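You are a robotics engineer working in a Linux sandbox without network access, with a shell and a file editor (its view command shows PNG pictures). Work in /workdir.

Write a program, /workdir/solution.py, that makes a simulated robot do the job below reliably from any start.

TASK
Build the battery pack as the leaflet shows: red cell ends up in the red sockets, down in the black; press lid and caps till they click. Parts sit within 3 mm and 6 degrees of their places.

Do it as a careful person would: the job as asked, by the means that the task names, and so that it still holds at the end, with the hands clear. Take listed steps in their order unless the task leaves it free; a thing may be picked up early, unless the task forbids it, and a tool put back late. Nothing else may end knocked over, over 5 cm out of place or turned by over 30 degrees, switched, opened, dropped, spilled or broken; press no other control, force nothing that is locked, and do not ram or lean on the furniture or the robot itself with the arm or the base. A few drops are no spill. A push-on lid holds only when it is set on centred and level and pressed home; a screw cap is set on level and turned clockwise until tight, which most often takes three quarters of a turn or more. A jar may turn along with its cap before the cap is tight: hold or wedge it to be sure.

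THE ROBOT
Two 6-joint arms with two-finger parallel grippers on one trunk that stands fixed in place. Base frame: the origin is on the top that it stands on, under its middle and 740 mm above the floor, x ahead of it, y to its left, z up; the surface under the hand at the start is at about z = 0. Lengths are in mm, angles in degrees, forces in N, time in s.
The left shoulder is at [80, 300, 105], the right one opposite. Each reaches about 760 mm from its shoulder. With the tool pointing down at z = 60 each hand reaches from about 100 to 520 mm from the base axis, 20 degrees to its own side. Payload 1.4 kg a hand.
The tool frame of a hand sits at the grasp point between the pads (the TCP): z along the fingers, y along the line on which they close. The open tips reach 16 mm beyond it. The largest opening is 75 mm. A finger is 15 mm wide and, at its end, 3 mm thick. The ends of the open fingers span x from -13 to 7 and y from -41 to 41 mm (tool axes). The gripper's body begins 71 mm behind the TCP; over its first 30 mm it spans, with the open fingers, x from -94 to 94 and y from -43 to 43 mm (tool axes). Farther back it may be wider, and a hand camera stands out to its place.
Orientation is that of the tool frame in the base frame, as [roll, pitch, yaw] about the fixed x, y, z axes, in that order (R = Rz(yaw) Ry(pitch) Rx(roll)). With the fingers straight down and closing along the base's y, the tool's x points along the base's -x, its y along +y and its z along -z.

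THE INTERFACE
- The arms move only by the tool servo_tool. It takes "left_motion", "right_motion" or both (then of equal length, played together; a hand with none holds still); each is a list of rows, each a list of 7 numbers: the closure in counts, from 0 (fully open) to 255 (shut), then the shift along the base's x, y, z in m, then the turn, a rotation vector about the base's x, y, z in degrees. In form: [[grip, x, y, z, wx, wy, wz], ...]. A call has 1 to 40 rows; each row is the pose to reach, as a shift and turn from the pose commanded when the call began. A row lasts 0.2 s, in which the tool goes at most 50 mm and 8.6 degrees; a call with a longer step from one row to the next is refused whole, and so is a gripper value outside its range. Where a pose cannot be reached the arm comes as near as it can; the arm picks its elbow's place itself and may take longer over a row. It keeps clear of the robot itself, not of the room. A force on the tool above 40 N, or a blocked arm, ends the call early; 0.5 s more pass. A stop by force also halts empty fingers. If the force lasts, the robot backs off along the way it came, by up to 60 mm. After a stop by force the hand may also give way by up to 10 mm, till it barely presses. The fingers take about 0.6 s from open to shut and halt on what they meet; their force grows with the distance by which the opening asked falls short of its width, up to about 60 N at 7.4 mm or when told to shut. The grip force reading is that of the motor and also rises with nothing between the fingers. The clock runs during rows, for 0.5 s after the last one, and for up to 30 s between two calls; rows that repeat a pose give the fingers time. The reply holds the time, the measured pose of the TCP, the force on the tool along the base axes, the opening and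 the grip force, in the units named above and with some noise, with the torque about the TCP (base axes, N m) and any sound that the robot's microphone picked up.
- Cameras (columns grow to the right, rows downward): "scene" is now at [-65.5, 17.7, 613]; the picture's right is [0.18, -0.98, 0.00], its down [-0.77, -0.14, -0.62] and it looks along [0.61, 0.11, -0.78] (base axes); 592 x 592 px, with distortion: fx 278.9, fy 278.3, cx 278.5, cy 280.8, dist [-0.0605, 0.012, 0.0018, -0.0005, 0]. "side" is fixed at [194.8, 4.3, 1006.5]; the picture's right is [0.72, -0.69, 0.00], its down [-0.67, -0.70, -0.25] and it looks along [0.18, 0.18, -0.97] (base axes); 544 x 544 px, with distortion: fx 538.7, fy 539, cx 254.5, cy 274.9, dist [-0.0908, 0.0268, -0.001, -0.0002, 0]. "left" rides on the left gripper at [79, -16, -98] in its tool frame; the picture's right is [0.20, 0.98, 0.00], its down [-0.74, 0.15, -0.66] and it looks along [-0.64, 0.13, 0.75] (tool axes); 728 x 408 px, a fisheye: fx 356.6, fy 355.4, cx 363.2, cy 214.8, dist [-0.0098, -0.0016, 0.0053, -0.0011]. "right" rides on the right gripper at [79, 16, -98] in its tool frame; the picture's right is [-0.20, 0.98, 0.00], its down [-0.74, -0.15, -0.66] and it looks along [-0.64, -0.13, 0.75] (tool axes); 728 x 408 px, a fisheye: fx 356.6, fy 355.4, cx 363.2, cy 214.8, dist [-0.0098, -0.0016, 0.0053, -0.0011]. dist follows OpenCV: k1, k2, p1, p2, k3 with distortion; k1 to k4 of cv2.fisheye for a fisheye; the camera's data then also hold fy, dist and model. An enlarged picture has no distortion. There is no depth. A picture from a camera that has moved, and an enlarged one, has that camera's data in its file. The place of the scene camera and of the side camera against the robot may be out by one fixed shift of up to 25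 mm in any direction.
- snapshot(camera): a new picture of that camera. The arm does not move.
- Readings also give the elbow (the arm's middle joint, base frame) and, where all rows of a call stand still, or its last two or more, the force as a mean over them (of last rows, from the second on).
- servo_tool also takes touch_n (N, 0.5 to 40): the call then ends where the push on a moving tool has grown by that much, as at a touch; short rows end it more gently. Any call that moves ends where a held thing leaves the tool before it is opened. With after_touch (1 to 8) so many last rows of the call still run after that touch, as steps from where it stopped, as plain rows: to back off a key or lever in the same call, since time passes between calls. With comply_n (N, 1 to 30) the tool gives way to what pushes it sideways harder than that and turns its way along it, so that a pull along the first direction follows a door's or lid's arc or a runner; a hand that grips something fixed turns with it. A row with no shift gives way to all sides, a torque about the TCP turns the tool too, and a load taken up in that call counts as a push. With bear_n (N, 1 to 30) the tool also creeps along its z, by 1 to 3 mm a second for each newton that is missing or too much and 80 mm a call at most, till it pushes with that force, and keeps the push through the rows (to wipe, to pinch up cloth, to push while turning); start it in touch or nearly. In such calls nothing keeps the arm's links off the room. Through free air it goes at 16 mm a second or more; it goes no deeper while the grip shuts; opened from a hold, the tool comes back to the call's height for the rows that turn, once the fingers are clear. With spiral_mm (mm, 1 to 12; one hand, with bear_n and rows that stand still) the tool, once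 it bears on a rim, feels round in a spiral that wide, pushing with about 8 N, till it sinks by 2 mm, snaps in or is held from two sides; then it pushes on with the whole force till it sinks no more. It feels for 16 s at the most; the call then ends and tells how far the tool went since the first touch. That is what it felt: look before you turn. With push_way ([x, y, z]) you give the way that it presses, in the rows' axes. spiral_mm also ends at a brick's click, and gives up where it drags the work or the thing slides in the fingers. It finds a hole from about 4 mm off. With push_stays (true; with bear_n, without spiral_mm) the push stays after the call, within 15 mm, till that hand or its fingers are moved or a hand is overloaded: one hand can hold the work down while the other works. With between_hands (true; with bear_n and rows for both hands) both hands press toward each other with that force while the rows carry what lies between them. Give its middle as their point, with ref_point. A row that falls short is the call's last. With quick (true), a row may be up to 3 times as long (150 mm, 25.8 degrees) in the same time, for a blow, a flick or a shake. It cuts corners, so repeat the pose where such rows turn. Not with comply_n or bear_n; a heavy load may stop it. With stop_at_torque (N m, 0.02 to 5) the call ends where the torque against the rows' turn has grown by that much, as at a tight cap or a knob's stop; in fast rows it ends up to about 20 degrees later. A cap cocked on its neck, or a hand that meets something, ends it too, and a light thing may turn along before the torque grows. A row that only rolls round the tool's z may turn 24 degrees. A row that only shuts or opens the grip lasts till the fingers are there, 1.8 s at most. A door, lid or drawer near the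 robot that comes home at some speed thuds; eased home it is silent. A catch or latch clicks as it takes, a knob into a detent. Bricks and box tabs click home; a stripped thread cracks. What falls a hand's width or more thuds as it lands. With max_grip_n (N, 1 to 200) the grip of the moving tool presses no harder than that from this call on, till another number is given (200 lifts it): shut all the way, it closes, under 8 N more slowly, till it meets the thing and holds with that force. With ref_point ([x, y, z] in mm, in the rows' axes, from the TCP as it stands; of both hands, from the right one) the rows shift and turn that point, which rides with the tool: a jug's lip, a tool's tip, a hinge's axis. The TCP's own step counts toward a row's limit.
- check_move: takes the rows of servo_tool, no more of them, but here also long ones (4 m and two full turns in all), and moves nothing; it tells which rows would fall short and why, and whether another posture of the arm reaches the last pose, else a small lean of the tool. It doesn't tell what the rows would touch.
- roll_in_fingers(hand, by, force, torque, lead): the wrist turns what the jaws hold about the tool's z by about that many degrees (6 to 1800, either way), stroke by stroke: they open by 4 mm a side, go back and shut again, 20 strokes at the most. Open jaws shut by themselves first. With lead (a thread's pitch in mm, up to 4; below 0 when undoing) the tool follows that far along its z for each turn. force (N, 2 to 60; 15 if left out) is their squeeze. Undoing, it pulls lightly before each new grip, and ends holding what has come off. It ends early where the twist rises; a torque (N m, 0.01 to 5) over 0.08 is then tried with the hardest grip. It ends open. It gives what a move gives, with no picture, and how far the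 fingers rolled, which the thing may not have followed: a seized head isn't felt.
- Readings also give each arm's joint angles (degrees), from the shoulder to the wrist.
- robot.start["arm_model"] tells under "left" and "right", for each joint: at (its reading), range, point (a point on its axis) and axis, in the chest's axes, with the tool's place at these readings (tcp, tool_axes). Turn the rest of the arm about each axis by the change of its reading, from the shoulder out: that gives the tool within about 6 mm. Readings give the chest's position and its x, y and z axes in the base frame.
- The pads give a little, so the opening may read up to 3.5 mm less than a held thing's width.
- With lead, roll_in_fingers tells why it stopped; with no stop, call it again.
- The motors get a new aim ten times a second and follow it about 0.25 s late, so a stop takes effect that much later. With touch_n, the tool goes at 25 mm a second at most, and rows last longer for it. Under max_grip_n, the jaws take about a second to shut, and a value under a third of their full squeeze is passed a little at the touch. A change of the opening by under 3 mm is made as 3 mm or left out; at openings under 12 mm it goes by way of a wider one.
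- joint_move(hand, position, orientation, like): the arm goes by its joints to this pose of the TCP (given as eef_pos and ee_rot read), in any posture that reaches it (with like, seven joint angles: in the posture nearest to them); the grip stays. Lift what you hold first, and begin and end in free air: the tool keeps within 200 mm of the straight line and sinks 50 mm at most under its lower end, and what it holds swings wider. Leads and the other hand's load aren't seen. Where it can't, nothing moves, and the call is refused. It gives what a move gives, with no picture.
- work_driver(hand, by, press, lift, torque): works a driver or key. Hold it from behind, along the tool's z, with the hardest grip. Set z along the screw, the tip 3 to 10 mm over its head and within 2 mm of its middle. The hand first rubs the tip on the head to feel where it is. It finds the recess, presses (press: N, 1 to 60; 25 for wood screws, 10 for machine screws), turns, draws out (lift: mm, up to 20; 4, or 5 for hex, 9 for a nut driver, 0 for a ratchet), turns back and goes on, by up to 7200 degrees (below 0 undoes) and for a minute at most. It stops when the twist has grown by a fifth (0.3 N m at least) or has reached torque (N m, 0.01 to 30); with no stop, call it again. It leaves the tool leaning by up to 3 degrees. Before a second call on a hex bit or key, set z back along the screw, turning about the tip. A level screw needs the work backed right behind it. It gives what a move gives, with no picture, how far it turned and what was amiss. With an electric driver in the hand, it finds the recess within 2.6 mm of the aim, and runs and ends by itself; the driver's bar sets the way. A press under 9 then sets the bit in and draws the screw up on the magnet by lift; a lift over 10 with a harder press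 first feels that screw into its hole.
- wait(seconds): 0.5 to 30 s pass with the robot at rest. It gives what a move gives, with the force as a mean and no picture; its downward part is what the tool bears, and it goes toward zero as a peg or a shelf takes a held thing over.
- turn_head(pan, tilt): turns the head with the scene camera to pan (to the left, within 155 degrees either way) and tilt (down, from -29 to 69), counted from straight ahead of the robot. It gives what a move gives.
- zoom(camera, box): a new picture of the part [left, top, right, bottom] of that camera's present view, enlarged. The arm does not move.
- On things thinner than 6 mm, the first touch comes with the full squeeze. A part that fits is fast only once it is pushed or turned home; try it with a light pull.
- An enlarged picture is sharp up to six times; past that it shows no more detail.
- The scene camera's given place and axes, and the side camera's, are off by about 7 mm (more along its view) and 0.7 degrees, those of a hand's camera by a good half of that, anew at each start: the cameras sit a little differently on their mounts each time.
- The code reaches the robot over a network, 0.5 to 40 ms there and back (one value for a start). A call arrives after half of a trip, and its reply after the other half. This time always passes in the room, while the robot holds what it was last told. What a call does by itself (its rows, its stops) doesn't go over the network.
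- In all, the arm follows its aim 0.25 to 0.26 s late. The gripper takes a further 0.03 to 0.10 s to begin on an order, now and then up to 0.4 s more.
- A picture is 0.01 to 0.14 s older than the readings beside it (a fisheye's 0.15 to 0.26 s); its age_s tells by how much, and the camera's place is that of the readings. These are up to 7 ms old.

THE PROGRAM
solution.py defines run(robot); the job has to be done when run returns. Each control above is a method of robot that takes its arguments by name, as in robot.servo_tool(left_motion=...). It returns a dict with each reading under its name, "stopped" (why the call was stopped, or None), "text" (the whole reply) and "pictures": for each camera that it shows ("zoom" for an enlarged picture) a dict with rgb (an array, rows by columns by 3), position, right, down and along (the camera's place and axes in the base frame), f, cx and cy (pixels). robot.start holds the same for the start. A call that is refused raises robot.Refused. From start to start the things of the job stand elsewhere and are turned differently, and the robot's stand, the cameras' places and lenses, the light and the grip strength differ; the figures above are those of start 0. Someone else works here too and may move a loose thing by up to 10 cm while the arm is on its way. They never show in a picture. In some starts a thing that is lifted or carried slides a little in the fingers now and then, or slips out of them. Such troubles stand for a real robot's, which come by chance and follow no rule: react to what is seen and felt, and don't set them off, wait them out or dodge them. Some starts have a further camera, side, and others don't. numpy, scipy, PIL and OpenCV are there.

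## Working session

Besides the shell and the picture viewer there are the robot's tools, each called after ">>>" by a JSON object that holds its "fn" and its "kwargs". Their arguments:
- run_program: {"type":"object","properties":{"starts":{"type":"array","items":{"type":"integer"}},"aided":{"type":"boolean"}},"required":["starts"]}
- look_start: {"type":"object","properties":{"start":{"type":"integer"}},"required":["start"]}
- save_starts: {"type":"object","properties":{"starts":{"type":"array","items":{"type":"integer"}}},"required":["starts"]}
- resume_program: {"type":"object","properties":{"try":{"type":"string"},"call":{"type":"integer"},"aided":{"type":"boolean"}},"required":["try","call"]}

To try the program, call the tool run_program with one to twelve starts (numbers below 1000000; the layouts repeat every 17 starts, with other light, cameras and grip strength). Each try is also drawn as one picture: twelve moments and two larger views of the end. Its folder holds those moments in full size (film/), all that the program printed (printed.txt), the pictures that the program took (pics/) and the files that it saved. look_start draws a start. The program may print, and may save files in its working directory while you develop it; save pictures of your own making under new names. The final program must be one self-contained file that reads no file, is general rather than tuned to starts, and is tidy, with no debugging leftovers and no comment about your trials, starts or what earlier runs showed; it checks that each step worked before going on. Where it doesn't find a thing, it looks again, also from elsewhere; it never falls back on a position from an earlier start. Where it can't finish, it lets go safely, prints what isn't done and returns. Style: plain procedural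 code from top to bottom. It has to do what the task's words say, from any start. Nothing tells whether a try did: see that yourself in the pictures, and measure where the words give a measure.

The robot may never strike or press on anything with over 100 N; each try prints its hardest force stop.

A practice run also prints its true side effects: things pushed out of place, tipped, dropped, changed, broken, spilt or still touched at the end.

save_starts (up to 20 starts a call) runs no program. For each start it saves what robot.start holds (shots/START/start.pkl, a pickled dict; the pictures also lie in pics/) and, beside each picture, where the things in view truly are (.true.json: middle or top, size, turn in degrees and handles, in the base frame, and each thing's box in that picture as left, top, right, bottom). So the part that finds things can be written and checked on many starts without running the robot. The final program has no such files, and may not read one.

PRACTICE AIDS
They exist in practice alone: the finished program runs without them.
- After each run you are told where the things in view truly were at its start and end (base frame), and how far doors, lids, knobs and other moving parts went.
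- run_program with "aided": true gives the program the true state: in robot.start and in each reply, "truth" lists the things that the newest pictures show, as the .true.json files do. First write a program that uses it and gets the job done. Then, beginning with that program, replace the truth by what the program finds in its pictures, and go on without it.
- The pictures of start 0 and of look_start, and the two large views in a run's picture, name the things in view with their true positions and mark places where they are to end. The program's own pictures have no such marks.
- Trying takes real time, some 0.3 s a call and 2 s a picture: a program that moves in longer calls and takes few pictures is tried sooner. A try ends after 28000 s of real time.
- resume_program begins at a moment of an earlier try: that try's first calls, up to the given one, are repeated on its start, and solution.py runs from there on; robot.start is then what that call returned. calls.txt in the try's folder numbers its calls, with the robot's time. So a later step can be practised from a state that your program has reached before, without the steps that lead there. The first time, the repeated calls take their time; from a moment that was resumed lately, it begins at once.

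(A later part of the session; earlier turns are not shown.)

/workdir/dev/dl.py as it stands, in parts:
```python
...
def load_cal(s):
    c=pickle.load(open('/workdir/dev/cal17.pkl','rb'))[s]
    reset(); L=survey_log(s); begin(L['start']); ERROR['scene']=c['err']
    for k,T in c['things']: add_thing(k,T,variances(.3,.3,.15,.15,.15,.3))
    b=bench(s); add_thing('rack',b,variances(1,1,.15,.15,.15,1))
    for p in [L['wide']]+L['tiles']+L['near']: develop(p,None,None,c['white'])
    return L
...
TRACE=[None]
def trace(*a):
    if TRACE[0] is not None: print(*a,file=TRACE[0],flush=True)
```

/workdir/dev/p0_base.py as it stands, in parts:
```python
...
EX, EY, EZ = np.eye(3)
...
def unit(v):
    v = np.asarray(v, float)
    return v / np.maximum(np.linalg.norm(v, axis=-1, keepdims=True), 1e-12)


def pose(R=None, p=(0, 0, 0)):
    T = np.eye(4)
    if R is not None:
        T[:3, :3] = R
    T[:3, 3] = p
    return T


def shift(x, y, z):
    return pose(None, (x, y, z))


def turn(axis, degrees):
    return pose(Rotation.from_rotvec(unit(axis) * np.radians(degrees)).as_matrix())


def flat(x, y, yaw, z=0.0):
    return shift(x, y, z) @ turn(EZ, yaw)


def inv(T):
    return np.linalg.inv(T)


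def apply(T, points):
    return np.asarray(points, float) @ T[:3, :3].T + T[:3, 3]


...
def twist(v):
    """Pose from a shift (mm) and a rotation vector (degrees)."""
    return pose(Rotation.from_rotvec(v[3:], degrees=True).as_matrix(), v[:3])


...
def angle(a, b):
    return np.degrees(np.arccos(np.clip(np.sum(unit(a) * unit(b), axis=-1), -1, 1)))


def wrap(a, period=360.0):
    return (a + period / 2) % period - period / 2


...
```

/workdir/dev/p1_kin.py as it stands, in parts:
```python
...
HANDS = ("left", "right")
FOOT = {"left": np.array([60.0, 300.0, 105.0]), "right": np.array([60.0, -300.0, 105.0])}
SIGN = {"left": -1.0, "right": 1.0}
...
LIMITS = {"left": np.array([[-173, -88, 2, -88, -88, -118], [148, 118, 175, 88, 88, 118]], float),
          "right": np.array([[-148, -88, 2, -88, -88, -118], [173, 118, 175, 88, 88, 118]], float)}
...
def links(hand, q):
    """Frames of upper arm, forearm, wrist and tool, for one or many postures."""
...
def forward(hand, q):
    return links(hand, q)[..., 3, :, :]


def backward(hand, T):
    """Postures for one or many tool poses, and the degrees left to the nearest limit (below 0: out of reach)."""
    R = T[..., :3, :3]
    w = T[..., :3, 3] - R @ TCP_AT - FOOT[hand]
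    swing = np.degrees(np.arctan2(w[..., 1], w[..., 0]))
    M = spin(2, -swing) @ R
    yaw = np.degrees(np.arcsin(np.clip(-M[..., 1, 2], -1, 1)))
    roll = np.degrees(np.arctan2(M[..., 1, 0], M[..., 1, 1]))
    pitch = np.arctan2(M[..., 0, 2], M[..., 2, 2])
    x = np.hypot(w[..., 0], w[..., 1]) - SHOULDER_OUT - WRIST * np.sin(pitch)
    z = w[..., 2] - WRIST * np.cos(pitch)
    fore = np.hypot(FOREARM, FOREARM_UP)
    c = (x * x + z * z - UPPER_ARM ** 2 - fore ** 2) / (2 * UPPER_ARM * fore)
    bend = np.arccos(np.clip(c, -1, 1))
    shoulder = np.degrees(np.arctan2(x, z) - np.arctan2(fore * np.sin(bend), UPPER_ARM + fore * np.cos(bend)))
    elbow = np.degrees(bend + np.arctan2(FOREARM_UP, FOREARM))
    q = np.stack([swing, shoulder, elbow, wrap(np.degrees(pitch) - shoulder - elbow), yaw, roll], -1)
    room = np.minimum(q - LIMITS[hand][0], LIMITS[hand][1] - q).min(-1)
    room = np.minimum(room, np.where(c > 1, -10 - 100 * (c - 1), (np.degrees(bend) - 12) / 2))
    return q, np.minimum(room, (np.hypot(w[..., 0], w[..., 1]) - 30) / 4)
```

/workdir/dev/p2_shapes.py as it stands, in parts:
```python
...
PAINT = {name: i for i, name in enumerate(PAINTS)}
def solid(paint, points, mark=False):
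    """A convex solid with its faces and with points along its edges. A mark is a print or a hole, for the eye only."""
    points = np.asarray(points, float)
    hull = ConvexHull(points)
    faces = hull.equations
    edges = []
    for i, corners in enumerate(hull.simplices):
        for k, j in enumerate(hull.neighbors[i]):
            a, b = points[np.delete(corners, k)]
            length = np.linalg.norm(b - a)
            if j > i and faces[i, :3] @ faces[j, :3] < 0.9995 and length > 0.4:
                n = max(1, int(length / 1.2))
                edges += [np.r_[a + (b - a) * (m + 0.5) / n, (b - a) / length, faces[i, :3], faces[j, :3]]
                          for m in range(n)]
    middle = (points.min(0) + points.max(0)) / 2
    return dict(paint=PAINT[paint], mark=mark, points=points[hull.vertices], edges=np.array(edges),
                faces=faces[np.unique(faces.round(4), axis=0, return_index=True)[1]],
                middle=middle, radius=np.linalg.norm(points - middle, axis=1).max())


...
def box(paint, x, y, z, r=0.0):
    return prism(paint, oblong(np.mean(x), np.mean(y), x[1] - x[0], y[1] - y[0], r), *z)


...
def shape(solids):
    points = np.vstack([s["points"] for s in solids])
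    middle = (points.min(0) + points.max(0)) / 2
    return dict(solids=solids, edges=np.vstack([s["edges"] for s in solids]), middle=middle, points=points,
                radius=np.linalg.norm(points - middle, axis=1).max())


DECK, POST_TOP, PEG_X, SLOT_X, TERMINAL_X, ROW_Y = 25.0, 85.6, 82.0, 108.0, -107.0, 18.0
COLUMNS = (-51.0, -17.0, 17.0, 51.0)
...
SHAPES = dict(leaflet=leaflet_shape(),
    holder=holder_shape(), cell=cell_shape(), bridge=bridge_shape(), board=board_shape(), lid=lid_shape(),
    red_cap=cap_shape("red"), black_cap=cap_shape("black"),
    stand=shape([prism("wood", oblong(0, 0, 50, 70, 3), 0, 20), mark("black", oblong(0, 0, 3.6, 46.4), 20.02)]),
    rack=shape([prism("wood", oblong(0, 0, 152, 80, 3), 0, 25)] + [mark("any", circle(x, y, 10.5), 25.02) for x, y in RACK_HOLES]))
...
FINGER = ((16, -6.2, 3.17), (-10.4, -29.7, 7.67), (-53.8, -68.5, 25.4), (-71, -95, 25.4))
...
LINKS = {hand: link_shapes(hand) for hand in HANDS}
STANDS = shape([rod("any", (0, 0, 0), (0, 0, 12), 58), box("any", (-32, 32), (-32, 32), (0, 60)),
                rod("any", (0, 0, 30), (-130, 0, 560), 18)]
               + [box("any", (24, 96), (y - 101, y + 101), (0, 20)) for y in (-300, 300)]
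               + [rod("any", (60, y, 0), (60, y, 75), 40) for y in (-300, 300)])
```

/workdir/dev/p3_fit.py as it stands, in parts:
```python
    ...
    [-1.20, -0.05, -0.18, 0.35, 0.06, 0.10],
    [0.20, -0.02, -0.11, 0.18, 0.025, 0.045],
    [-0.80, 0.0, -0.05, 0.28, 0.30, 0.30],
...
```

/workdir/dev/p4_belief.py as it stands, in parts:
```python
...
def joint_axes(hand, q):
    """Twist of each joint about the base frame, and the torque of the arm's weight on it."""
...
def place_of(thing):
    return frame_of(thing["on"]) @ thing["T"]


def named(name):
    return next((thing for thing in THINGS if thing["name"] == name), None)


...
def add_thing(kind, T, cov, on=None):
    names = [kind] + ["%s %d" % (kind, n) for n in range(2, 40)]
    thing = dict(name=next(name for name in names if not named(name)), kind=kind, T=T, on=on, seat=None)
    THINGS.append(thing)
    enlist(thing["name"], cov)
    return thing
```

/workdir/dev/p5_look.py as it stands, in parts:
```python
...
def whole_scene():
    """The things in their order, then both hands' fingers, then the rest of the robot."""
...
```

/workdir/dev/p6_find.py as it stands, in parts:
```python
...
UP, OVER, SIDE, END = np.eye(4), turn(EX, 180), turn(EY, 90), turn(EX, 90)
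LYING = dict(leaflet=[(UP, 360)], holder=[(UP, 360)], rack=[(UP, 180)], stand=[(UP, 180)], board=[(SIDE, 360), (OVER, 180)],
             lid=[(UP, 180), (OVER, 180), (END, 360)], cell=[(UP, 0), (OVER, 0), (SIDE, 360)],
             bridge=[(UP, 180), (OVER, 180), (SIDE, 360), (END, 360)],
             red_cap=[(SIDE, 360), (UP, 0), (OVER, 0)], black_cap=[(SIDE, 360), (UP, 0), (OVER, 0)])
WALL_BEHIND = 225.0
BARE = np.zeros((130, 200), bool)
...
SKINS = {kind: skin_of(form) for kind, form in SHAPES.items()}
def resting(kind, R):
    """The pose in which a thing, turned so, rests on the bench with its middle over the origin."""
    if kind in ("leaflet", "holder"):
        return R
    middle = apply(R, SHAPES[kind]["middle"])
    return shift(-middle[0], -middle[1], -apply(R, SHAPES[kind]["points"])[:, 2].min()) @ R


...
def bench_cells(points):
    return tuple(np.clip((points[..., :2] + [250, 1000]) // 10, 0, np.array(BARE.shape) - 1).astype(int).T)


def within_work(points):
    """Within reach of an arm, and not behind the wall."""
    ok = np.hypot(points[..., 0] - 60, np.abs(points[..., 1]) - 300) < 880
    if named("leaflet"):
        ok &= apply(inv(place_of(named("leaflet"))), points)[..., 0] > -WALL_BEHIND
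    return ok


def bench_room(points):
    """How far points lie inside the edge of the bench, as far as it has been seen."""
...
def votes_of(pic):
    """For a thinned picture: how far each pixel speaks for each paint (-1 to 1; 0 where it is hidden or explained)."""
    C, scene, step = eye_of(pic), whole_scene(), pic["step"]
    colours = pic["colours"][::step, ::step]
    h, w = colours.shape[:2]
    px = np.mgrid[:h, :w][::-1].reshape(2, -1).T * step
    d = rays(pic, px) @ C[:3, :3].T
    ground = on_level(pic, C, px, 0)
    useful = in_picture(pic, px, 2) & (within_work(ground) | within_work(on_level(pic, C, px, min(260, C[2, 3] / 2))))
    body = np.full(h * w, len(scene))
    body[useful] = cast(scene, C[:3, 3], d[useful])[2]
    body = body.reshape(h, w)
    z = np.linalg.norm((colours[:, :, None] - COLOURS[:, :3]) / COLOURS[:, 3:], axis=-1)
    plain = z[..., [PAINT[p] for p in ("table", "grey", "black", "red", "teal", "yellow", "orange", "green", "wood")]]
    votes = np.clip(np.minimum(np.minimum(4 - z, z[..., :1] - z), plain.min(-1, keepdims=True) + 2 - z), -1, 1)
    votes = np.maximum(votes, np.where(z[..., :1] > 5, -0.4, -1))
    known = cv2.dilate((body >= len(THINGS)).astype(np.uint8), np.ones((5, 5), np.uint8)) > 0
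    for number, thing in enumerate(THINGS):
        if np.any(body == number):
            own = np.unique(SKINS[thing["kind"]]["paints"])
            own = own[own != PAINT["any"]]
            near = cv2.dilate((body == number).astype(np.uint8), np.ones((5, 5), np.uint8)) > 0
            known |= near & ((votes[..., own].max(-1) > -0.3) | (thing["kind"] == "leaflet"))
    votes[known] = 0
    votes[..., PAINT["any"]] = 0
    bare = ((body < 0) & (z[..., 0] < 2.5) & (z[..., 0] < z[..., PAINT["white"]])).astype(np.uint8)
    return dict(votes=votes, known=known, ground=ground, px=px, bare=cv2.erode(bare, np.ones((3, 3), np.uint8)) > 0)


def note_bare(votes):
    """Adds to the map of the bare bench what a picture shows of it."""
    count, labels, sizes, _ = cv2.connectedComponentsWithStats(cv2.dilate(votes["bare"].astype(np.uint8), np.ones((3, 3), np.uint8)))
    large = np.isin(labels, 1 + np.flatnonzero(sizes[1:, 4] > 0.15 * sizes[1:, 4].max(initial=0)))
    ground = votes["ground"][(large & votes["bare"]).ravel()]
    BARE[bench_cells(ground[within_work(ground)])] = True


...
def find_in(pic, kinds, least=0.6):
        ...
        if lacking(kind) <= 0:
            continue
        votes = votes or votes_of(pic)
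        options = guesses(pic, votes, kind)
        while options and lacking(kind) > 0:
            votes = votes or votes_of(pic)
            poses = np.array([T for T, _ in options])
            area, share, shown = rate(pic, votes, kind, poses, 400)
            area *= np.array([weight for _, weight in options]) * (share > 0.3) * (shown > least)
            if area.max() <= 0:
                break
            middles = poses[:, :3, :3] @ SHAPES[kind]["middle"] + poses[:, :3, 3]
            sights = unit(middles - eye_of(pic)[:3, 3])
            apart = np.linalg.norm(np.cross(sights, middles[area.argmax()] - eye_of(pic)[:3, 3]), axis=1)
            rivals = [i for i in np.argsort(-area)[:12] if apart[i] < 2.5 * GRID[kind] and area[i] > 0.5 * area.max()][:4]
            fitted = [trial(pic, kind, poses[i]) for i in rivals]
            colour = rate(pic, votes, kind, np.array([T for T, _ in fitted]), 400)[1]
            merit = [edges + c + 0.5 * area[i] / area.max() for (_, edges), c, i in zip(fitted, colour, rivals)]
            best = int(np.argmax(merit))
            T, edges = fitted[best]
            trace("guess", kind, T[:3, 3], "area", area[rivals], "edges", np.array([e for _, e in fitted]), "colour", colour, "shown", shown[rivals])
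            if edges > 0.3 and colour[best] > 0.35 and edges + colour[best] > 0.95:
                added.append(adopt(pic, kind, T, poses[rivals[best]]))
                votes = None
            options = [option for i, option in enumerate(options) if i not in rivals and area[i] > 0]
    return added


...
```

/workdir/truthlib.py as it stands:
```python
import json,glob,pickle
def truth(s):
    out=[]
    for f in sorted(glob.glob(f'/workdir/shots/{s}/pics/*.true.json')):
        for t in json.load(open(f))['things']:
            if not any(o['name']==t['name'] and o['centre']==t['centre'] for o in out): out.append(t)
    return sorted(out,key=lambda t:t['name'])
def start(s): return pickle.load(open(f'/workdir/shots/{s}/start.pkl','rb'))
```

View /tmp/a.png

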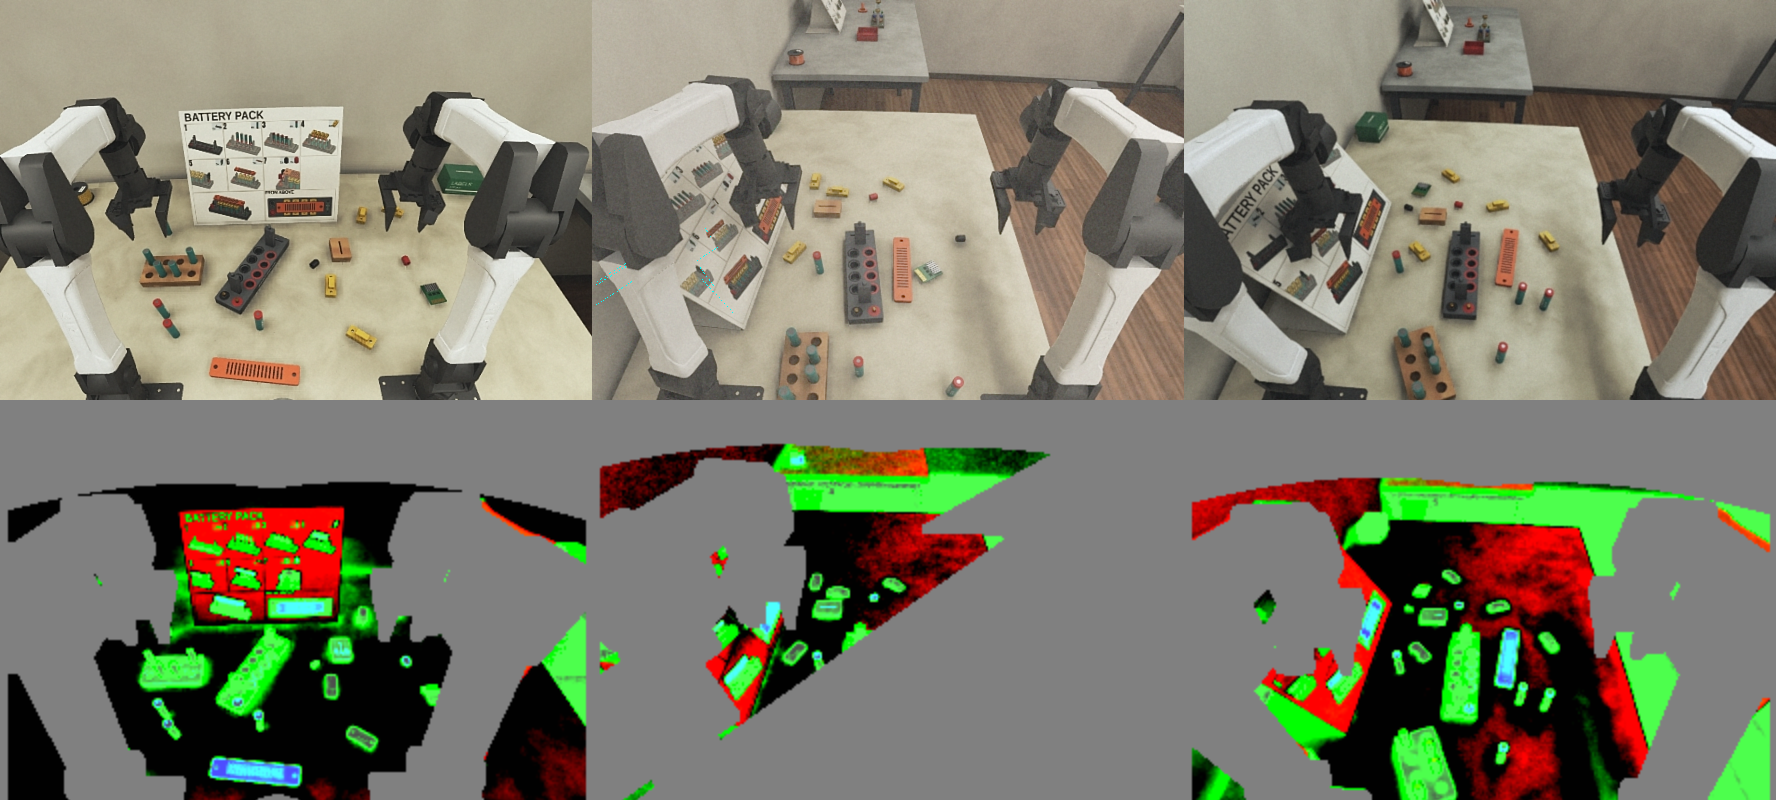

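```bash
cd /workdir/dev; python - <<'E'
s=open('p3_fit.py').read()
s=s.replace("[0.20, -0.02, -0.11, 0.18, 0.025, 0.045]","[0.10, -0.02, -0.10, 0.24, 0.03, 0.055]")
open('p3_fit.py','w').write(s)
s=open('p6_find.py').read()
s=s.replace("((body < 0) & (z[..., 0] < 2.5) & (z[..., 0] < z[..., PAINT[\"white\"]]))","((body < 0) & (z[..., 0] < 2.5))")
s=s.replace("(share > 0.3) * (shown > least)","(share > 0.2) * (shown > least)").replace("edges > 0.3 and colour[best] > 0.35 and edges + colour[best] > 0.95","edges > 0.35 and colour[best] > 0.2 and edges + colour[best] > 0.95")
open('p6_find.py','w').write(s)
s=open('p1_kin.py').read()
s=s.replace('''def backward(hand, T):
    """Postures''','''def backward(hand, T, offsets=np.zeros(6)):
    """Postures''')
s=s.replace("wrap(np.degrees(pitch) - shoulder - elbow), yaw, roll], -1)\n","wrap(np.degrees(pitch) - shoulder - elbow), yaw, roll], -1) - offsets\n")
s=s.replace("(np.degrees(bend) - 12) / 2))","(np.degrees(bend) - max(offsets[2], 0) - 10) / 2))")
open('p1_kin.py','w').write(s)
s=open('p2_shapes.py').read()
s=s.replace('''    middle = (points.min(0) + points.max(0)) / 2
    return dict(paint=PAINT[paint], mark=mark, points=points[hull.vertices], edges=np.array(edges),
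                faces=faces[np.unique(faces.round(4), axis=0, return_index=True)[1]],
''','''    middle = (points.min(0) + points.max(0)) / 2
    faces = faces[np.unique(faces.round(4), axis=0, return_index=True)[1]]
    return dict(paint=PAINT[paint], mark=mark, points=points[hull.vertices], edges=np.array(edges), faces=faces,
''')
open('p2_shapes.py','w').write(s)
E
cat > p7_room.py <<'E'


# ---------------------------------------------------------------- keeping clear: balls on the arm against solids

FAR = 60.0
WALL = shape([box("any", (-WALL_BEHIND - 200, -WALL_BEHIND), (-1200, 1200), (0, 1000)),
              box("any", (-WALL_BEHIND, 30), (-1200, 1200), (690, 1000))])


def balls_along(a, b, radius, count):
    return np.c_[np.linspace(a, b, count), np.full(count, float(radius))]


def finger_balls():
    """For the finger on the +y side, with its pad at y = 0. The farther from the tip, the more margin they have."""
    heights, heels, outers = np.array(FINGER)[::-1].T
    balls, z = [], 14.6
    while z > -66:
        heel, inner, outer = np.interp(z, heights, heels), 0.09 + 0.048 * (16 - z), np.interp(z, heights, outers)
        r = (outer - inner) / 2
        y, pitch = inner + r, max(1.7 * r, 3.6)
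        balls.append(balls_along((heel + r, y, z), (6.5 - r, y, z), 1.1 * r + 0.02 * (16 - z), int((6.5 - heel - 2 * r) / pitch) + 2))
        z -= pitch
    return np.vstack(balls)


FINGER_BALLS = finger_balls()
ARM_BALLS = (balls_along((0, 0, 120), (0, 0, 264), 55, 4),
             np.vstack([balls_along((-10, 0, 10), (-55, 0, 45), 70, 2), balls_along((-60, 0, 100), (-60, 0, 245), 56, 4)]),
             np.vstack([balls_along((-62, 0, z), (5, 0, z), 48, 3) for z in (45, 80)]))


def gripper_balls(hand, opening):
    y = 17 * SIGN[hand]
    return np.vstack([balls_along((x, -max(opening / 2 + 14, 33), -82), (x, max(opening / 2 + 14, 33), -82), 19, 5)
                      for x in (-83, -57, -31, -5)]
                     + [balls_along((-44, 0, -112), (-44, 0, -140), 40, 2), balls_along((-84, -10, -112), (-84, 10, -112), 21, 2),
                        balls_along((5, 0, -124), (70, y, -116), 13, 5), [[87, y, -108, 23]]])


def hand_balls(hand, opening):
    finger = FINGER_BALLS + [0, opening / 2, 0, 0]
    return np.vstack([finger, finger * [1, -1, 1, 1], gripper_balls(hand, opening)])


def main_faces(s):
    """Fourteen faces that enclose a solid, each as unlike the earlier ones as can be."""
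    if "main" not in s:
        flatness = np.sum(np.abs(s["points"] @ s["faces"][:, :3].T + s["faces"][:, 3]) < 1e-3, 0)
        size = np.array([np.ptp(s["points"][np.abs(s["points"] @ f[:3] + f[3]) < 1e-3], axis=0).sum() for f in s["faces"]])
        chosen = [int(np.argmax(size * flatness))]
        while len(chosen) < 14:
            unlike = np.clip(1 - (s["faces"][:, :3] @ s["faces"][chosen, :3].T).max(1), 0, 0.25)
            chosen.append(int(np.argmax(unlike * size)))
        s["main"] = s["faces"][chosen]
    return s["main"]


def packed(scene):
    solids = [(s, T, inv(T)) for form, T in scene for s in form["solids"] if not s["mark"]]
    return dict(faces=np.array([main_faces(s) @ back for s, _, back in solids], np.float32),
                middles=np.array([apply(T, s["middle"]) for s, T, _ in solids], np.float32),
                radii=np.array([s["radius"] for s, _, _ in solids], np.float32))


def distances(points, radii, solids, far=FAR):
    """For each group of balls (first axis): the least distance to the solids, up to far."""
    flat_points = points.reshape(-1, 3).astype(np.float32)
    out = np.full(len(flat_points), far, np.float32)
    radii = np.broadcast_to(radii, points.shape[:-1]).ravel()
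    if len(flat_points):
        low, high = flat_points.min(0), flat_points.max(0)
        reach = solids["radii"] + radii.max() + far
        near = np.linalg.norm(np.clip(solids["middles"], low, high) - solids["middles"], axis=1) < reach
        squares = np.einsum("ij,ij->i", flat_points, flat_points)
        for faces, middle, radius in zip(solids["faces"][near], solids["middles"][near], solids["radii"][near]):
            k = np.flatnonzero(squares - flat_points @ (2 * middle) + middle @ middle < (radii + (radius + far)) ** 2)
            out[k] = np.minimum(out[k], (faces[:, :3] @ flat_points[k].T + faces[:, 3:]).max(0) - radii[k])
    return out.reshape(len(points), -1).min(1, initial=far)


def obstacles(hand, without=()):
    """All that a hand has to keep clear of, bar the bench top and its own arm."""
    scene, n, other = whole_scene(), len(THINGS), 1 - HANDS.index(hand)
    parts = [part for part, t in zip(scene, THINGS) if t["on"] != hand and t["name"] not in without]
    parts += [scene[n + other], scene[-1]] + scene[n + 2 + 4 * other:n + 6 + 4 * other]
    return packed(parts + ([(WALL, place_of(named("leaflet")))] if named("leaflet") else []))


OWN_LINKS = [packed([(form, np.eye(4))]) for form in LINKS["left"][:2]]


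def carried(T, points):
    return points[:, :3].astype(np.float32) @ T[:, :3, :3].transpose(0, 2, 1).astype(np.float32) + T[:, None, :3, 3].astype(np.float32)


def rough_errors(hand):
    e = ERROR[hand]
    return (shift(*FOOT[hand]) @ twist(e[:6]) @ shift(*-FOOT[hand]),
            e[6:12] + e[12:18] * joint_axes(hand, backward(hand, ARMS[hand]["read"])[0])[1])


def postures(hand, T):
    """Joint readings, near enough for planning, at which the tool is truly at T, and the room left in the joints."""
    foot, offsets = rough_errors(hand)
    return backward(hand, inv(foot) @ T, offsets)


def frames_at(hand, Q):
    foot, offsets = rough_errors(hand)
    return foot @ links(hand, Q + offsets)


def clearance(hand, Q, balls, solids, far=FAR):
    """For many postures: the least distance to anything, and the height of the hand's lowest point."""
    F = frames_at(hand, Q)
    points = np.concatenate([carried(F[:, i], b) for i, b in enumerate(ARM_BALLS + (balls,))], 1)
    radii = np.concatenate([b[:, 3] for b in ARM_BALLS + (balls,)]).astype(np.float32)
    height = (points[..., 2] - radii).min(1)
    clear = np.minimum(distances(points, radii, solids, far), height)
    bulky = balls[balls[:, 3] > 8]
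    for i, link in enumerate(OWN_LINKS):
        own = distances(carried(inv(F[:, i]) @ F[:, 3], bulky), bulky[:, 3], link, 12.0) - 4
        clear = np.minimum(clear, np.where(own < 8, own, far))
    return clear, height


def held_by(hand):
    return next((thing for thing in THINGS if thing["on"] == hand), None)


def loaded_balls(hand, opening):
    balls, thing = hand_balls(hand, opening), held_by(hand)
    if thing:
        points = np.vstack([SKINS[thing["kind"]]["points"][:70], SHAPES[thing["kind"]]["points"][::5]])
        balls = np.vstack([balls, np.c_[apply(thing["T"], points), np.ones(len(points))]])
    return balls


def resampled(way, count):
    lengths = np.r_[0, np.cumsum(np.abs(np.diff(way, axis=0) * [1, 1, 0.8, 0.5, 0.5, 0.3]).max(1) + 1e-6)]
    at = np.linspace(0, 1, count)
    at = 0.5 * at + 0.25 * (1 - np.cos(np.pi * at))
    return np.array([np.interp(at * lengths[-1], lengths, joint) for joint in way.T]).T, lengths[-1]


def route(hand, goal, opening):
    """Postures by way of which the arm gets to a posture: high over the work and well clear of all. None if there are none."""
    rng, here = np.random.default_rng(0), backward(hand, ARMS[hand]["read"])[0]
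    balls, solids = loaded_balls(hand, opening), obstacles(hand)
    end_clear, end_height = clearance(hand, np.array([here, goal]), balls, solids)
    ends = frames_at(hand, np.array([here, goal]))[:, 3]
    low, high = LIMITS[hand][0] + 4, LIMITS[hand][1] - 4
    low[2] = 30

    def price(way):
        Q, length = resampled(way, int(np.clip(resampled(way, 2)[1] / 2.5, 8, 45)))
        clear, height = clearance(hand, Q, balls, solids, 40.0)
        T = frames_at(hand, Q)[:, 3]
        away = np.array([np.linalg.norm(T[:, :2, 3] - E[:2, 3], axis=1) + angle(T[:, :3, 1], E[:3, 1]) for E in ends]).T
        must = np.minimum(12, (end_clear + 0.25 * away).min(1) - 1.5)
        near = np.maximum(np.minimum(40, (end_clear + 0.8 * away).min(1)) - clear, 0)
        low_down = np.maximum(np.minimum(110, (end_height + 1.2 * away).min(1)) - height, 0)
        faults = near.max() + near.mean() + 0.5 * low_down.max() + 1e3 * np.any(clear < must) + 20 * np.maximum(must - clear, 0).sum()
        return faults + 0.15 * length + 0.03 * np.maximum(height - 160, 0).max(), faults

    best = np.array([here, goal])
    cost, faults = price(best)
    for attempt in range(400):
        if faults < (6 if attempt < 25 else 20 if attempt < 70 else 1e3):
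            break
        if attempt % 2 and len(best) > 2:
            vias = best[1:-1] + rng.normal(size=(len(best) - 2, 6)) * rng.uniform(2, 10)
        else:
            lift = rng.uniform(0.2, 1) * [0, -32, 0, 0, 0, 0] * np.array(1.0) + rng.normal(size=6) * [3, 4, 12, 10, 6, 3] * (1 + attempt / 60)
            share = np.array([[rng.uniform(0, 0.25)], [rng.uniform(0.75, 1)]])
            vias = here + share * (goal - here) + lift * rng.uniform(0.5, 1.2, (2, 1))
        way = np.vstack([here, np.clip(vias, low, high), goal])
        new_cost, new_faults = price(way)
        if new_cost < cost:
            best, cost, faults = way, new_cost, new_faults
    trace("route", hand, "attempts", attempt, "faults", round(float(faults)), "ends", end_clear)
    return best if faults < 1e3 else None
E
sed -i 's/lift = rng.uniform(0.2, 1) \* \[0, -32, 0, 0, 0, 0\] \* np.array(1.0) + rng.normal(size=6) \* \[3, 4, 12, 10, 6, 3\] \* (1 + attempt \/ 60)/lift = rng.normal([0, -18, 0, 0, 0, 0], np.array([3, 9, 12, 10, 6, 3]) * (1 + attempt \/ 60))/' p7_room.py
cat > p8_plan.py <<'E'


# ---------------------------------------------------------------- choosing grasps, and places to change the grasp
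# A hold is: the closing axis, the width, places for the middle of the pads' ends, and a cost.

HOLDS = dict(
    cell=[(EY, 18, [(0, 0, z)], cost) for z, cost in ((23, 0), (-23, 0), (11, 0.2), (-11, 0.2), (0, 0.4))],
    red_cap=[(EY, 18, [(0, 0, 3)], 0), (EY, 18, [(0, 0, -1)], 0.3)],
    bridge=[(EX, 14, [(0, 0, 20.2), (0, 0, 22.7)], 0), (EY, 30, [(0, 0, 20.2), (0, 0, 22.7)], 0.4),
            (EX, 14, [(0, y, 22.7) for y in (-9, 9)], 1), (EX, 26, [(0, y, z) for y in (-22, 0, 22) for z in (4, 10.5)], 2),
            (EY, 62, [(x, 0, z) for x in (-6, 0, 6) for z in (2, 10.5)], 2.5), (EZ, 22, [(x, 0, 11) for x in (-2, 2)], 2.5)],
    lid=[(EY, 40, [(0, 0, 8), (0, 0, 10.5)], 0), (EY, 40, [(x, 0, z) for x in (-25, 25) for z in (8, 10.5)], 1.5)],
    board=[(EY, 44, [(x, 0, z) for x in (-3.5, -1.5, 1.5, 3.5) for z in (38, 48)], 0.3), (EX, 14, [(0, 0, 47)], 0)])
HOLDS["black_cap"] = HOLDS["red_cap"]
PAD_END = 10.0
PICK_PLAY, DROP_PLAY = 10.0, 6.0


def grasps_of(kind):
    """Tool poses in the thing's frame, at which only the pads meet it."""
    found, own = [], packed([(SHAPES[kind], np.eye(4))])
    for axis, width, points, cost in HOLDS[kind]:
        first = EX if axis[2] else EZ
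        for y in (axis, -axis) if axis[2] else (axis,):
            for lean in range(0, 360, 5 if kind in ("red_cap", "black_cap", "board") else 10):
                z = apply(turn(axis, lean), -first)
                for point in points:
                    found += [(pose(np.c_[np.cross(y, z), y, z], point - (PAD_END + back) * z), width, cost + 0.15 * abs(back))
                              for back in ((0, 2.5) if kind in ROUND else (0,))]
    T, width, cost = (np.array(v) for v in zip(*found))
    free = np.zeros(len(T), bool)
    for w in np.unique(width):
        balls = hand_balls("left", w + 2.5)
        free[width == w] = distances(carried(T[width == w], balls), balls[:, 3], own, 2.0) > 0.4
    return dict(T=T[free], width=width[free], cost=cost[free])


GRASPS = {kind: grasps_of(kind) for kind in HOLDS}


def twins(kind, T):
    """The poses in which the thing looks and works the same."""
    if kind in ROUND and abs(T[2, 2]) > 0.8:
        return T @ np.array([turn(EZ, a) for a in range(0, 360, 15)])
    if kind in ROUND:
        y = unit(np.cross(EZ, T[:3, 2]))
        T = pose(np.c_[np.cross(y, T[:3, 2]), y, T[:3, 2]], T[:3, 3])
    return np.array([T, T @ turn(EZ, 180)])


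def station(kind, T, lift, play, cost=0.0, **more):
    """A place where a thing may be taken up or set down, rising straight up by lift, the jaws that much wider than it."""
    return dict(poses=twins(kind, T), lift=lift, play=play, cost=cost, **more)


def ease(hand, T, lift):
    """What it costs the arm to work at each tool pose, the things left aside; endless where it can't."""
    cost = np.full(len(T), np.inf)
    corners = np.array([[6.5, 0, 16, 0.8], [-6.2, 0, 16, 0.8], [-83, 0, -82, 19], [87, 0, -108, 23]])
    k = np.flatnonzero((T[:, 2, 2] < -0.3) & (T[:, 2, :3] @ corners[:, :3].T + T[:, 2, 3:] > corners[:, 3]).all(1))
    room = postures(hand, T[k])[1]
    k, room = k[room > 2], room[room > 2]
    for step in (shift(0, 0, lift) @ T[k], T[k] @ shift(0, 0, -30)):
        room = np.minimum(room, postures(hand, step)[1] + 1)
    tilt = np.degrees(np.arccos(-T[k, 2, 2].clip(-1, 1)))
    cost[k] = np.where(room > 2, 12 / np.maximum(room, 1) + (tilt / 45) ** 2, np.inf)
    return cost


def tightness(hand, T, opening, lift, solids):
    """What it costs to work so near to other things; endless where the arm would touch them."""
    balls, clear, k = hand_balls(hand, opening), np.full(len(T), 10.0), np.arange(len(T))
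    for step in (T, T @ shift(0, 0, -14), shift(0, 0, lift) @ T, T @ shift(0, 0, -30)):
        if len(k):
            near, height = clearance(hand, postures(hand, step[k])[0], balls, solids, 10.0)
            clear[k] = np.minimum(clear[k], np.where(near < height - 1e-3, near, 2.5 * height))
            k = k[clear[k] > 0.7]
    return np.where(clear > 0.7, 4 / np.maximum(clear, 0.7), np.inf)


def cheapest_chain(costs, starts, goals):
    """Stations and grips (hand and grasp), in turn, on the cheapest way from one of the first to one of the next stations."""
    first, last, between = costs[:starts], costs[starts:starts + goals], costs[starts + goals:]
    to_go, steps = last.min(0), []
    for _ in range(3 if len(between) else 0):
        onward = between + to_go
        via = between + onward.min(1, keepdims=True) + 5
        steps.append((np.where(via.min(0) < to_go, via.argmin(0), -1), onward.argmin(1)))
        to_go = np.minimum(to_go, via.min(0))
    begin_at, grip = np.unravel_index(np.argmin(first + to_go), first.shape)
    total, chain = first[begin_at, grip] + to_go[grip], [(begin_at, grip)]
    for stop, next_grip in steps[::-1]:
        if stop[grip] >= 0:
            chain += [(starts + goals + stop[grip], grip), (starts + goals + stop[grip], next_grip[stop[grip]])]
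            grip = chain[-1][1]
    return total, chain + [(starts + last[:, grip].argmin(), grip)]


def plan(kind, starts, goals, between=()):
    """The first move on the cheapest way from a start to a goal: hand, grasp, both stations and the thing's poses there."""
    stations, grasps = starts + goals + list(between), GRASPS[kind]
    n = len(grasps["T"])
    eases = [np.hstack([ease(hand, (s["poses"][:, None] @ grasps["T"]).reshape(-1, 4, 4), s["lift"]).reshape(-1, n)
                        + grasps["cost"] / 2 + s["cost"] + s.get("shunned", {}).get(hand, 0) for hand in HANDS]) for s in stations]
    costs, checked = np.array([e.min(0) for e in eases]), np.zeros((len(stations), 2 * n), bool)
    solids = {}
    for rounds in range(300):
        total, chain = cheapest_chain(costs, len(starts), len(goals))
        if not np.isfinite(total):
            return None
        doubtful = [(i, chain[j ^ 1][0], grip) for j, (i, grip) in enumerate(chain) if not checked[i, grip]]
        if not doubtful:
            (a, grip), (b, _) = chain[:2]
            trace("plan", kind, "rounds", rounds, "moves", len(chain) // 2, "cost", round(float(total), 1), [round(float(costs[c]), 1) for c in chain])
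            return dict(hand=HANDS[grip // n], grasp=grasps["T"][grip % n], width=grasps["width"][grip % n], start=stations[a],
                        goal=stations[b], at=stations[a]["poses"][eases[a][:, grip].argmin()], cost=total,
                        to=stations[b]["poses"][eases[b][:, grip].argmin()], number=grip % n)
        for i, partner, grip in doubtful:
            hand, s = HANDS[grip // n], stations[i]
            alike = np.flatnonzero(~checked[i] & (np.arange(2 * n) // n == grip // n) & np.isfinite(costs[i] + costs[partner])
                                   & np.tile(grasps["width"] == grasps["width"][grip % n], 2))
            grips = np.union1d(alike[np.argsort((costs[i] + costs[partner])[alike])[:max(8, 60 // len(s["poses"]))]], [grip])
            twin, column = np.nonzero(np.isfinite(eases[i][:, grips]))
            column = grips[column]
            without = tuple(t["thing"]["name"] for t in (starts if len(starts) == 1 else [s]) if "thing" in t)
            if (hand, without) not in solids:
                solids[hand, without] = obstacles(hand, without)
            eases[i][twin, column] += tightness(hand, s["poses"][twin] @ grasps["T"][column % n],
                                                grasps["width"][grip % n] + s["play"], s["lift"], solids[hand, without])
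            costs[i], checked[i, grips] = eases[i].min(0), True
    return None


def free_spots(thing, count=9):
    """Bare places on the bench, well away from other things and from each other, and handy for the arms."""
    points = np.mgrid[90:600:15, -600:601:15].reshape(2, -1).T
    points = np.c_[points, np.full(len(points), 8.0)]
    size = SHAPES[thing["kind"]]["radius"]
    seen = cv2.blur(BARE.astype(np.float32), (7, 7))[bench_cells(points)]
    points = points[(seen > 0.6) & (bench_room(points) > size + 50) & within_work(points)]
    scene = [part for part, t in zip(whole_scene(), THINGS) if t is not thing and t["on"] not in HANDS]
    room = distances(points[:, None], 0.0, packed(scene + [(STANDS, np.eye(4)), (WALL, place_of(named("leaflet")))]), 200.0) - size
    reach = np.array([np.linalg.norm(points[:, :2] - FOOT[hand][:2], axis=1) for hand in HANDS])
    merit = np.minimum(room, 80) - 0.4 * np.abs(reach - 330).min(0) + 25 * (reach.max(0) < 520)
    merit[room < 18] = -np.inf
    spots = []
    while len(spots) < count and np.isfinite(merit.max(initial=-np.inf)):
        spots.append(points[merit.argmax(), :2])
        merit[np.linalg.norm(points[:, :2] - spots[-1], axis=1) < 70] = -np.inf
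    return spots


def stopovers(thing):
    """Stations at which a thing may be set down for a new grasp."""
    kind, found = thing["kind"], []
    for x, y in free_spots(thing):
        for R, period in LYING[kind][:1 if kind in ("lid", "board") else 3]:
            found += [station(kind, flat(x, y, yaw) @ resting(kind, R), 12, PICK_PLAY, 0.5 * (kind == "cell"), sink=0)
                      for yaw in range(0, max(period, 1), 20)]
    if kind == "board" and named("stand"):
        found.append(station(kind, place_of(named("stand")) @ shift(0, 0, STAND_FLOOR), 20 - STAND_FLOOR + 8, DROP_PLAY, 1.0,
                             sink=20 - STAND_FLOOR, base="stand"))
    return found


STAND_FLOOR = 6.0


def seats():
    """The job, step by step: the kind of thing, its pose on the holder and how deep it sinks onto or into its place."""
    steps = [[("cell", shift(x, ROW_Y, 37.5) @ OVER, 20.0) for x in COLUMNS],
             [("cell", shift(x, -ROW_Y, 37.5), 20.0) for x in COLUMNS],
             [("bridge", shift(x, 0, 64.0), 6.0) for x in COLUMNS],
             [("board", shift(SLOT_X, 0, 12.0), 13.0)],
             [("lid", shift(0, 0, POST_TOP), 8.5)],
             [("red_cap", shift(TERMINAL_X, -ROW_Y, DECK + 11), 9.6), ("black_cap", shift(TERMINAL_X, ROW_Y, DECK + 11), 9.6)]]
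    return [[dict(kind=kind, T=T, sink=sink, name="%s at (%d, %d)" % (kind.replace("_", " "), T[0, 3], T[1, 3]))
             for kind, T, sink in step] for step in steps]


SEATS = seats()
E
cat > t14.py <<'E'
# offline: plan the whole job on the true layouts
from dl import *
import time
starts=[int(a) for a in sys.argv[1:]]
if len(starts)<2: TRACE[0]=sys.stdout
PARK=np.array([0,-20,78,75,0,0.])
LEAF={1:(545,28,180),6:(400,255,-90),12:(400,255,-90)}
for s in starts:
    L=load_cal(s); BARE[:]=False; w=L['wide']; w['step']=2
    F=pickle.load(open(f'/tmp/found{s}.pkl','rb'))[:-1]
    for k,T in F:
        if k in('leaflet','stand','black_cap'): add_thing(k,T,np.eye(6))
    if s in LEAF: add_thing('leaflet',flat(*LEAF[s]),np.eye(6))
    note_bare(votes_of(w))
    for h in HANDS:
        q0=backward(h,ARMS[h]['read'])[0][0]
        for sw in (-SIGN[h]*45,q0):
            q=PARK+[sw,0,0,0,0,0]
            if clearance(h,q[None],hand_balls(h,75),obstacles(h))[0][0]>30: break
        ARMS[h]['read']=forward(h,q)
    t0=time.time(); out=[]
    for step in SEATS:
        todo=list(step)
        while todo:
            kind=todo[0]['kind']; H=place_of(named('holder')); n=0
            loose=[t for t in THINGS if t['kind']==kind and not t['seat']]
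            if kind=='cell': loose=[t for t in loose if t['T'][2,2]*todo[0]['T'][2,2]>0]
            goals=[station(kind,H@x['T'],x['sink']+8,DROP_PLAY,seat=x) for x in todo if x['kind']==kind]
            while n<4:
                st=[station(kind,t['T'],28 if t['T'][2,3]>35 else 12,PICK_PLAY,thing=t) for t in loose]
                p=plan(kind,st,goals) if loose else None
                if loose and (p is None or p['cost']>12):
                    ps=[plan(kind,[x],goals,stopovers(x['thing'])) for x in st]; ps=[x for x in ps if x]
                    p=min(ps,key=lambda x:x['cost']) if ps else None
                if p is None: out.append(f'{kind}:FAIL{[t["T"][:2,3].round() for t in loose]}'); todo.pop(0); break
                t=p['start']['thing']; t['T']=p['to']; n+=1
                if 'seat' in p['goal']:
                    t['seat']=p['goal']['seat']; todo=[x for x in todo if x is not t['seat']]
                    out.append(f"{kind[:3]}{n if n>1 else ''}{p['hand'][0].upper()}{p['cost']:.0f}"); break
                out.append(f"({p['hand'][0].upper()}{p['cost']:.0f}{p['goal'].get('base','')})"); loose=[t]
            else: todo.pop(0)
    print(s,round(time.time()-t0),' '.join(out),flush=True)
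E
time python t14.py 1
```

```text
plan cell rounds 25 moves 1 cost 1.8 [0.9, 0.9]
plan cell rounds 17 moves 1 cost 1.8 [0.9, 0.9]
plan cell rounds 11 moves 1 cost 2.0 [0.9, 1.1]
plan cell rounds 5 moves 1 cost 2.2 [0.9, 1.3]
plan cell rounds 36 moves 1 cost 1.9 [0.9, 1.1]
plan cell rounds 21 moves 1 cost 2.0 [0.9, 1.1]
plan cell rounds 14 moves 1 cost 2.2 [1.1, 1.1]
plan cell rounds 7 moves 1 cost 2.5 [1.1, 1.4]
plan bridge rounds 7 moves 1 cost 2.1 [0.9, 1.2]
plan bridge rounds 8 moves 1 cost 2.6 [1.4, 1.2]
plan bridge rounds 2 moves 1 cost 2.7 [1.3, 1.4]
plan bridge rounds 1 moves 1 cost 3.8 [2.0, 1.7]
plan board rounds 11 moves 2 cost 19.7 [2.9, 6.1, 2.5, 3.1]
plan board rounds 6 moves 1 cost 4.7 [1.5, 3.1]
plan lid rounds 1 moves 1 cost 2.1 [1.1, 1.0]
plan red_cap rounds 75 moves 2 cost 11.2 [1.0, 0.9, 2.1, 2.2]
plan red_cap rounds 1 moves 1 cost 4.3 [2.1, 2.2]
1 17 celL2 celL2 celL2 celL2 celL2 celL2 celL2 celL2 briR2 briL3 briR3 briR4 (R20stand) boa2R5 lidL2 (R11) red2L4 black_cap:FAIL[array([627.,  19.])]
real	0m22.943s
user	0m32.415s
sys	0m1.732s
```

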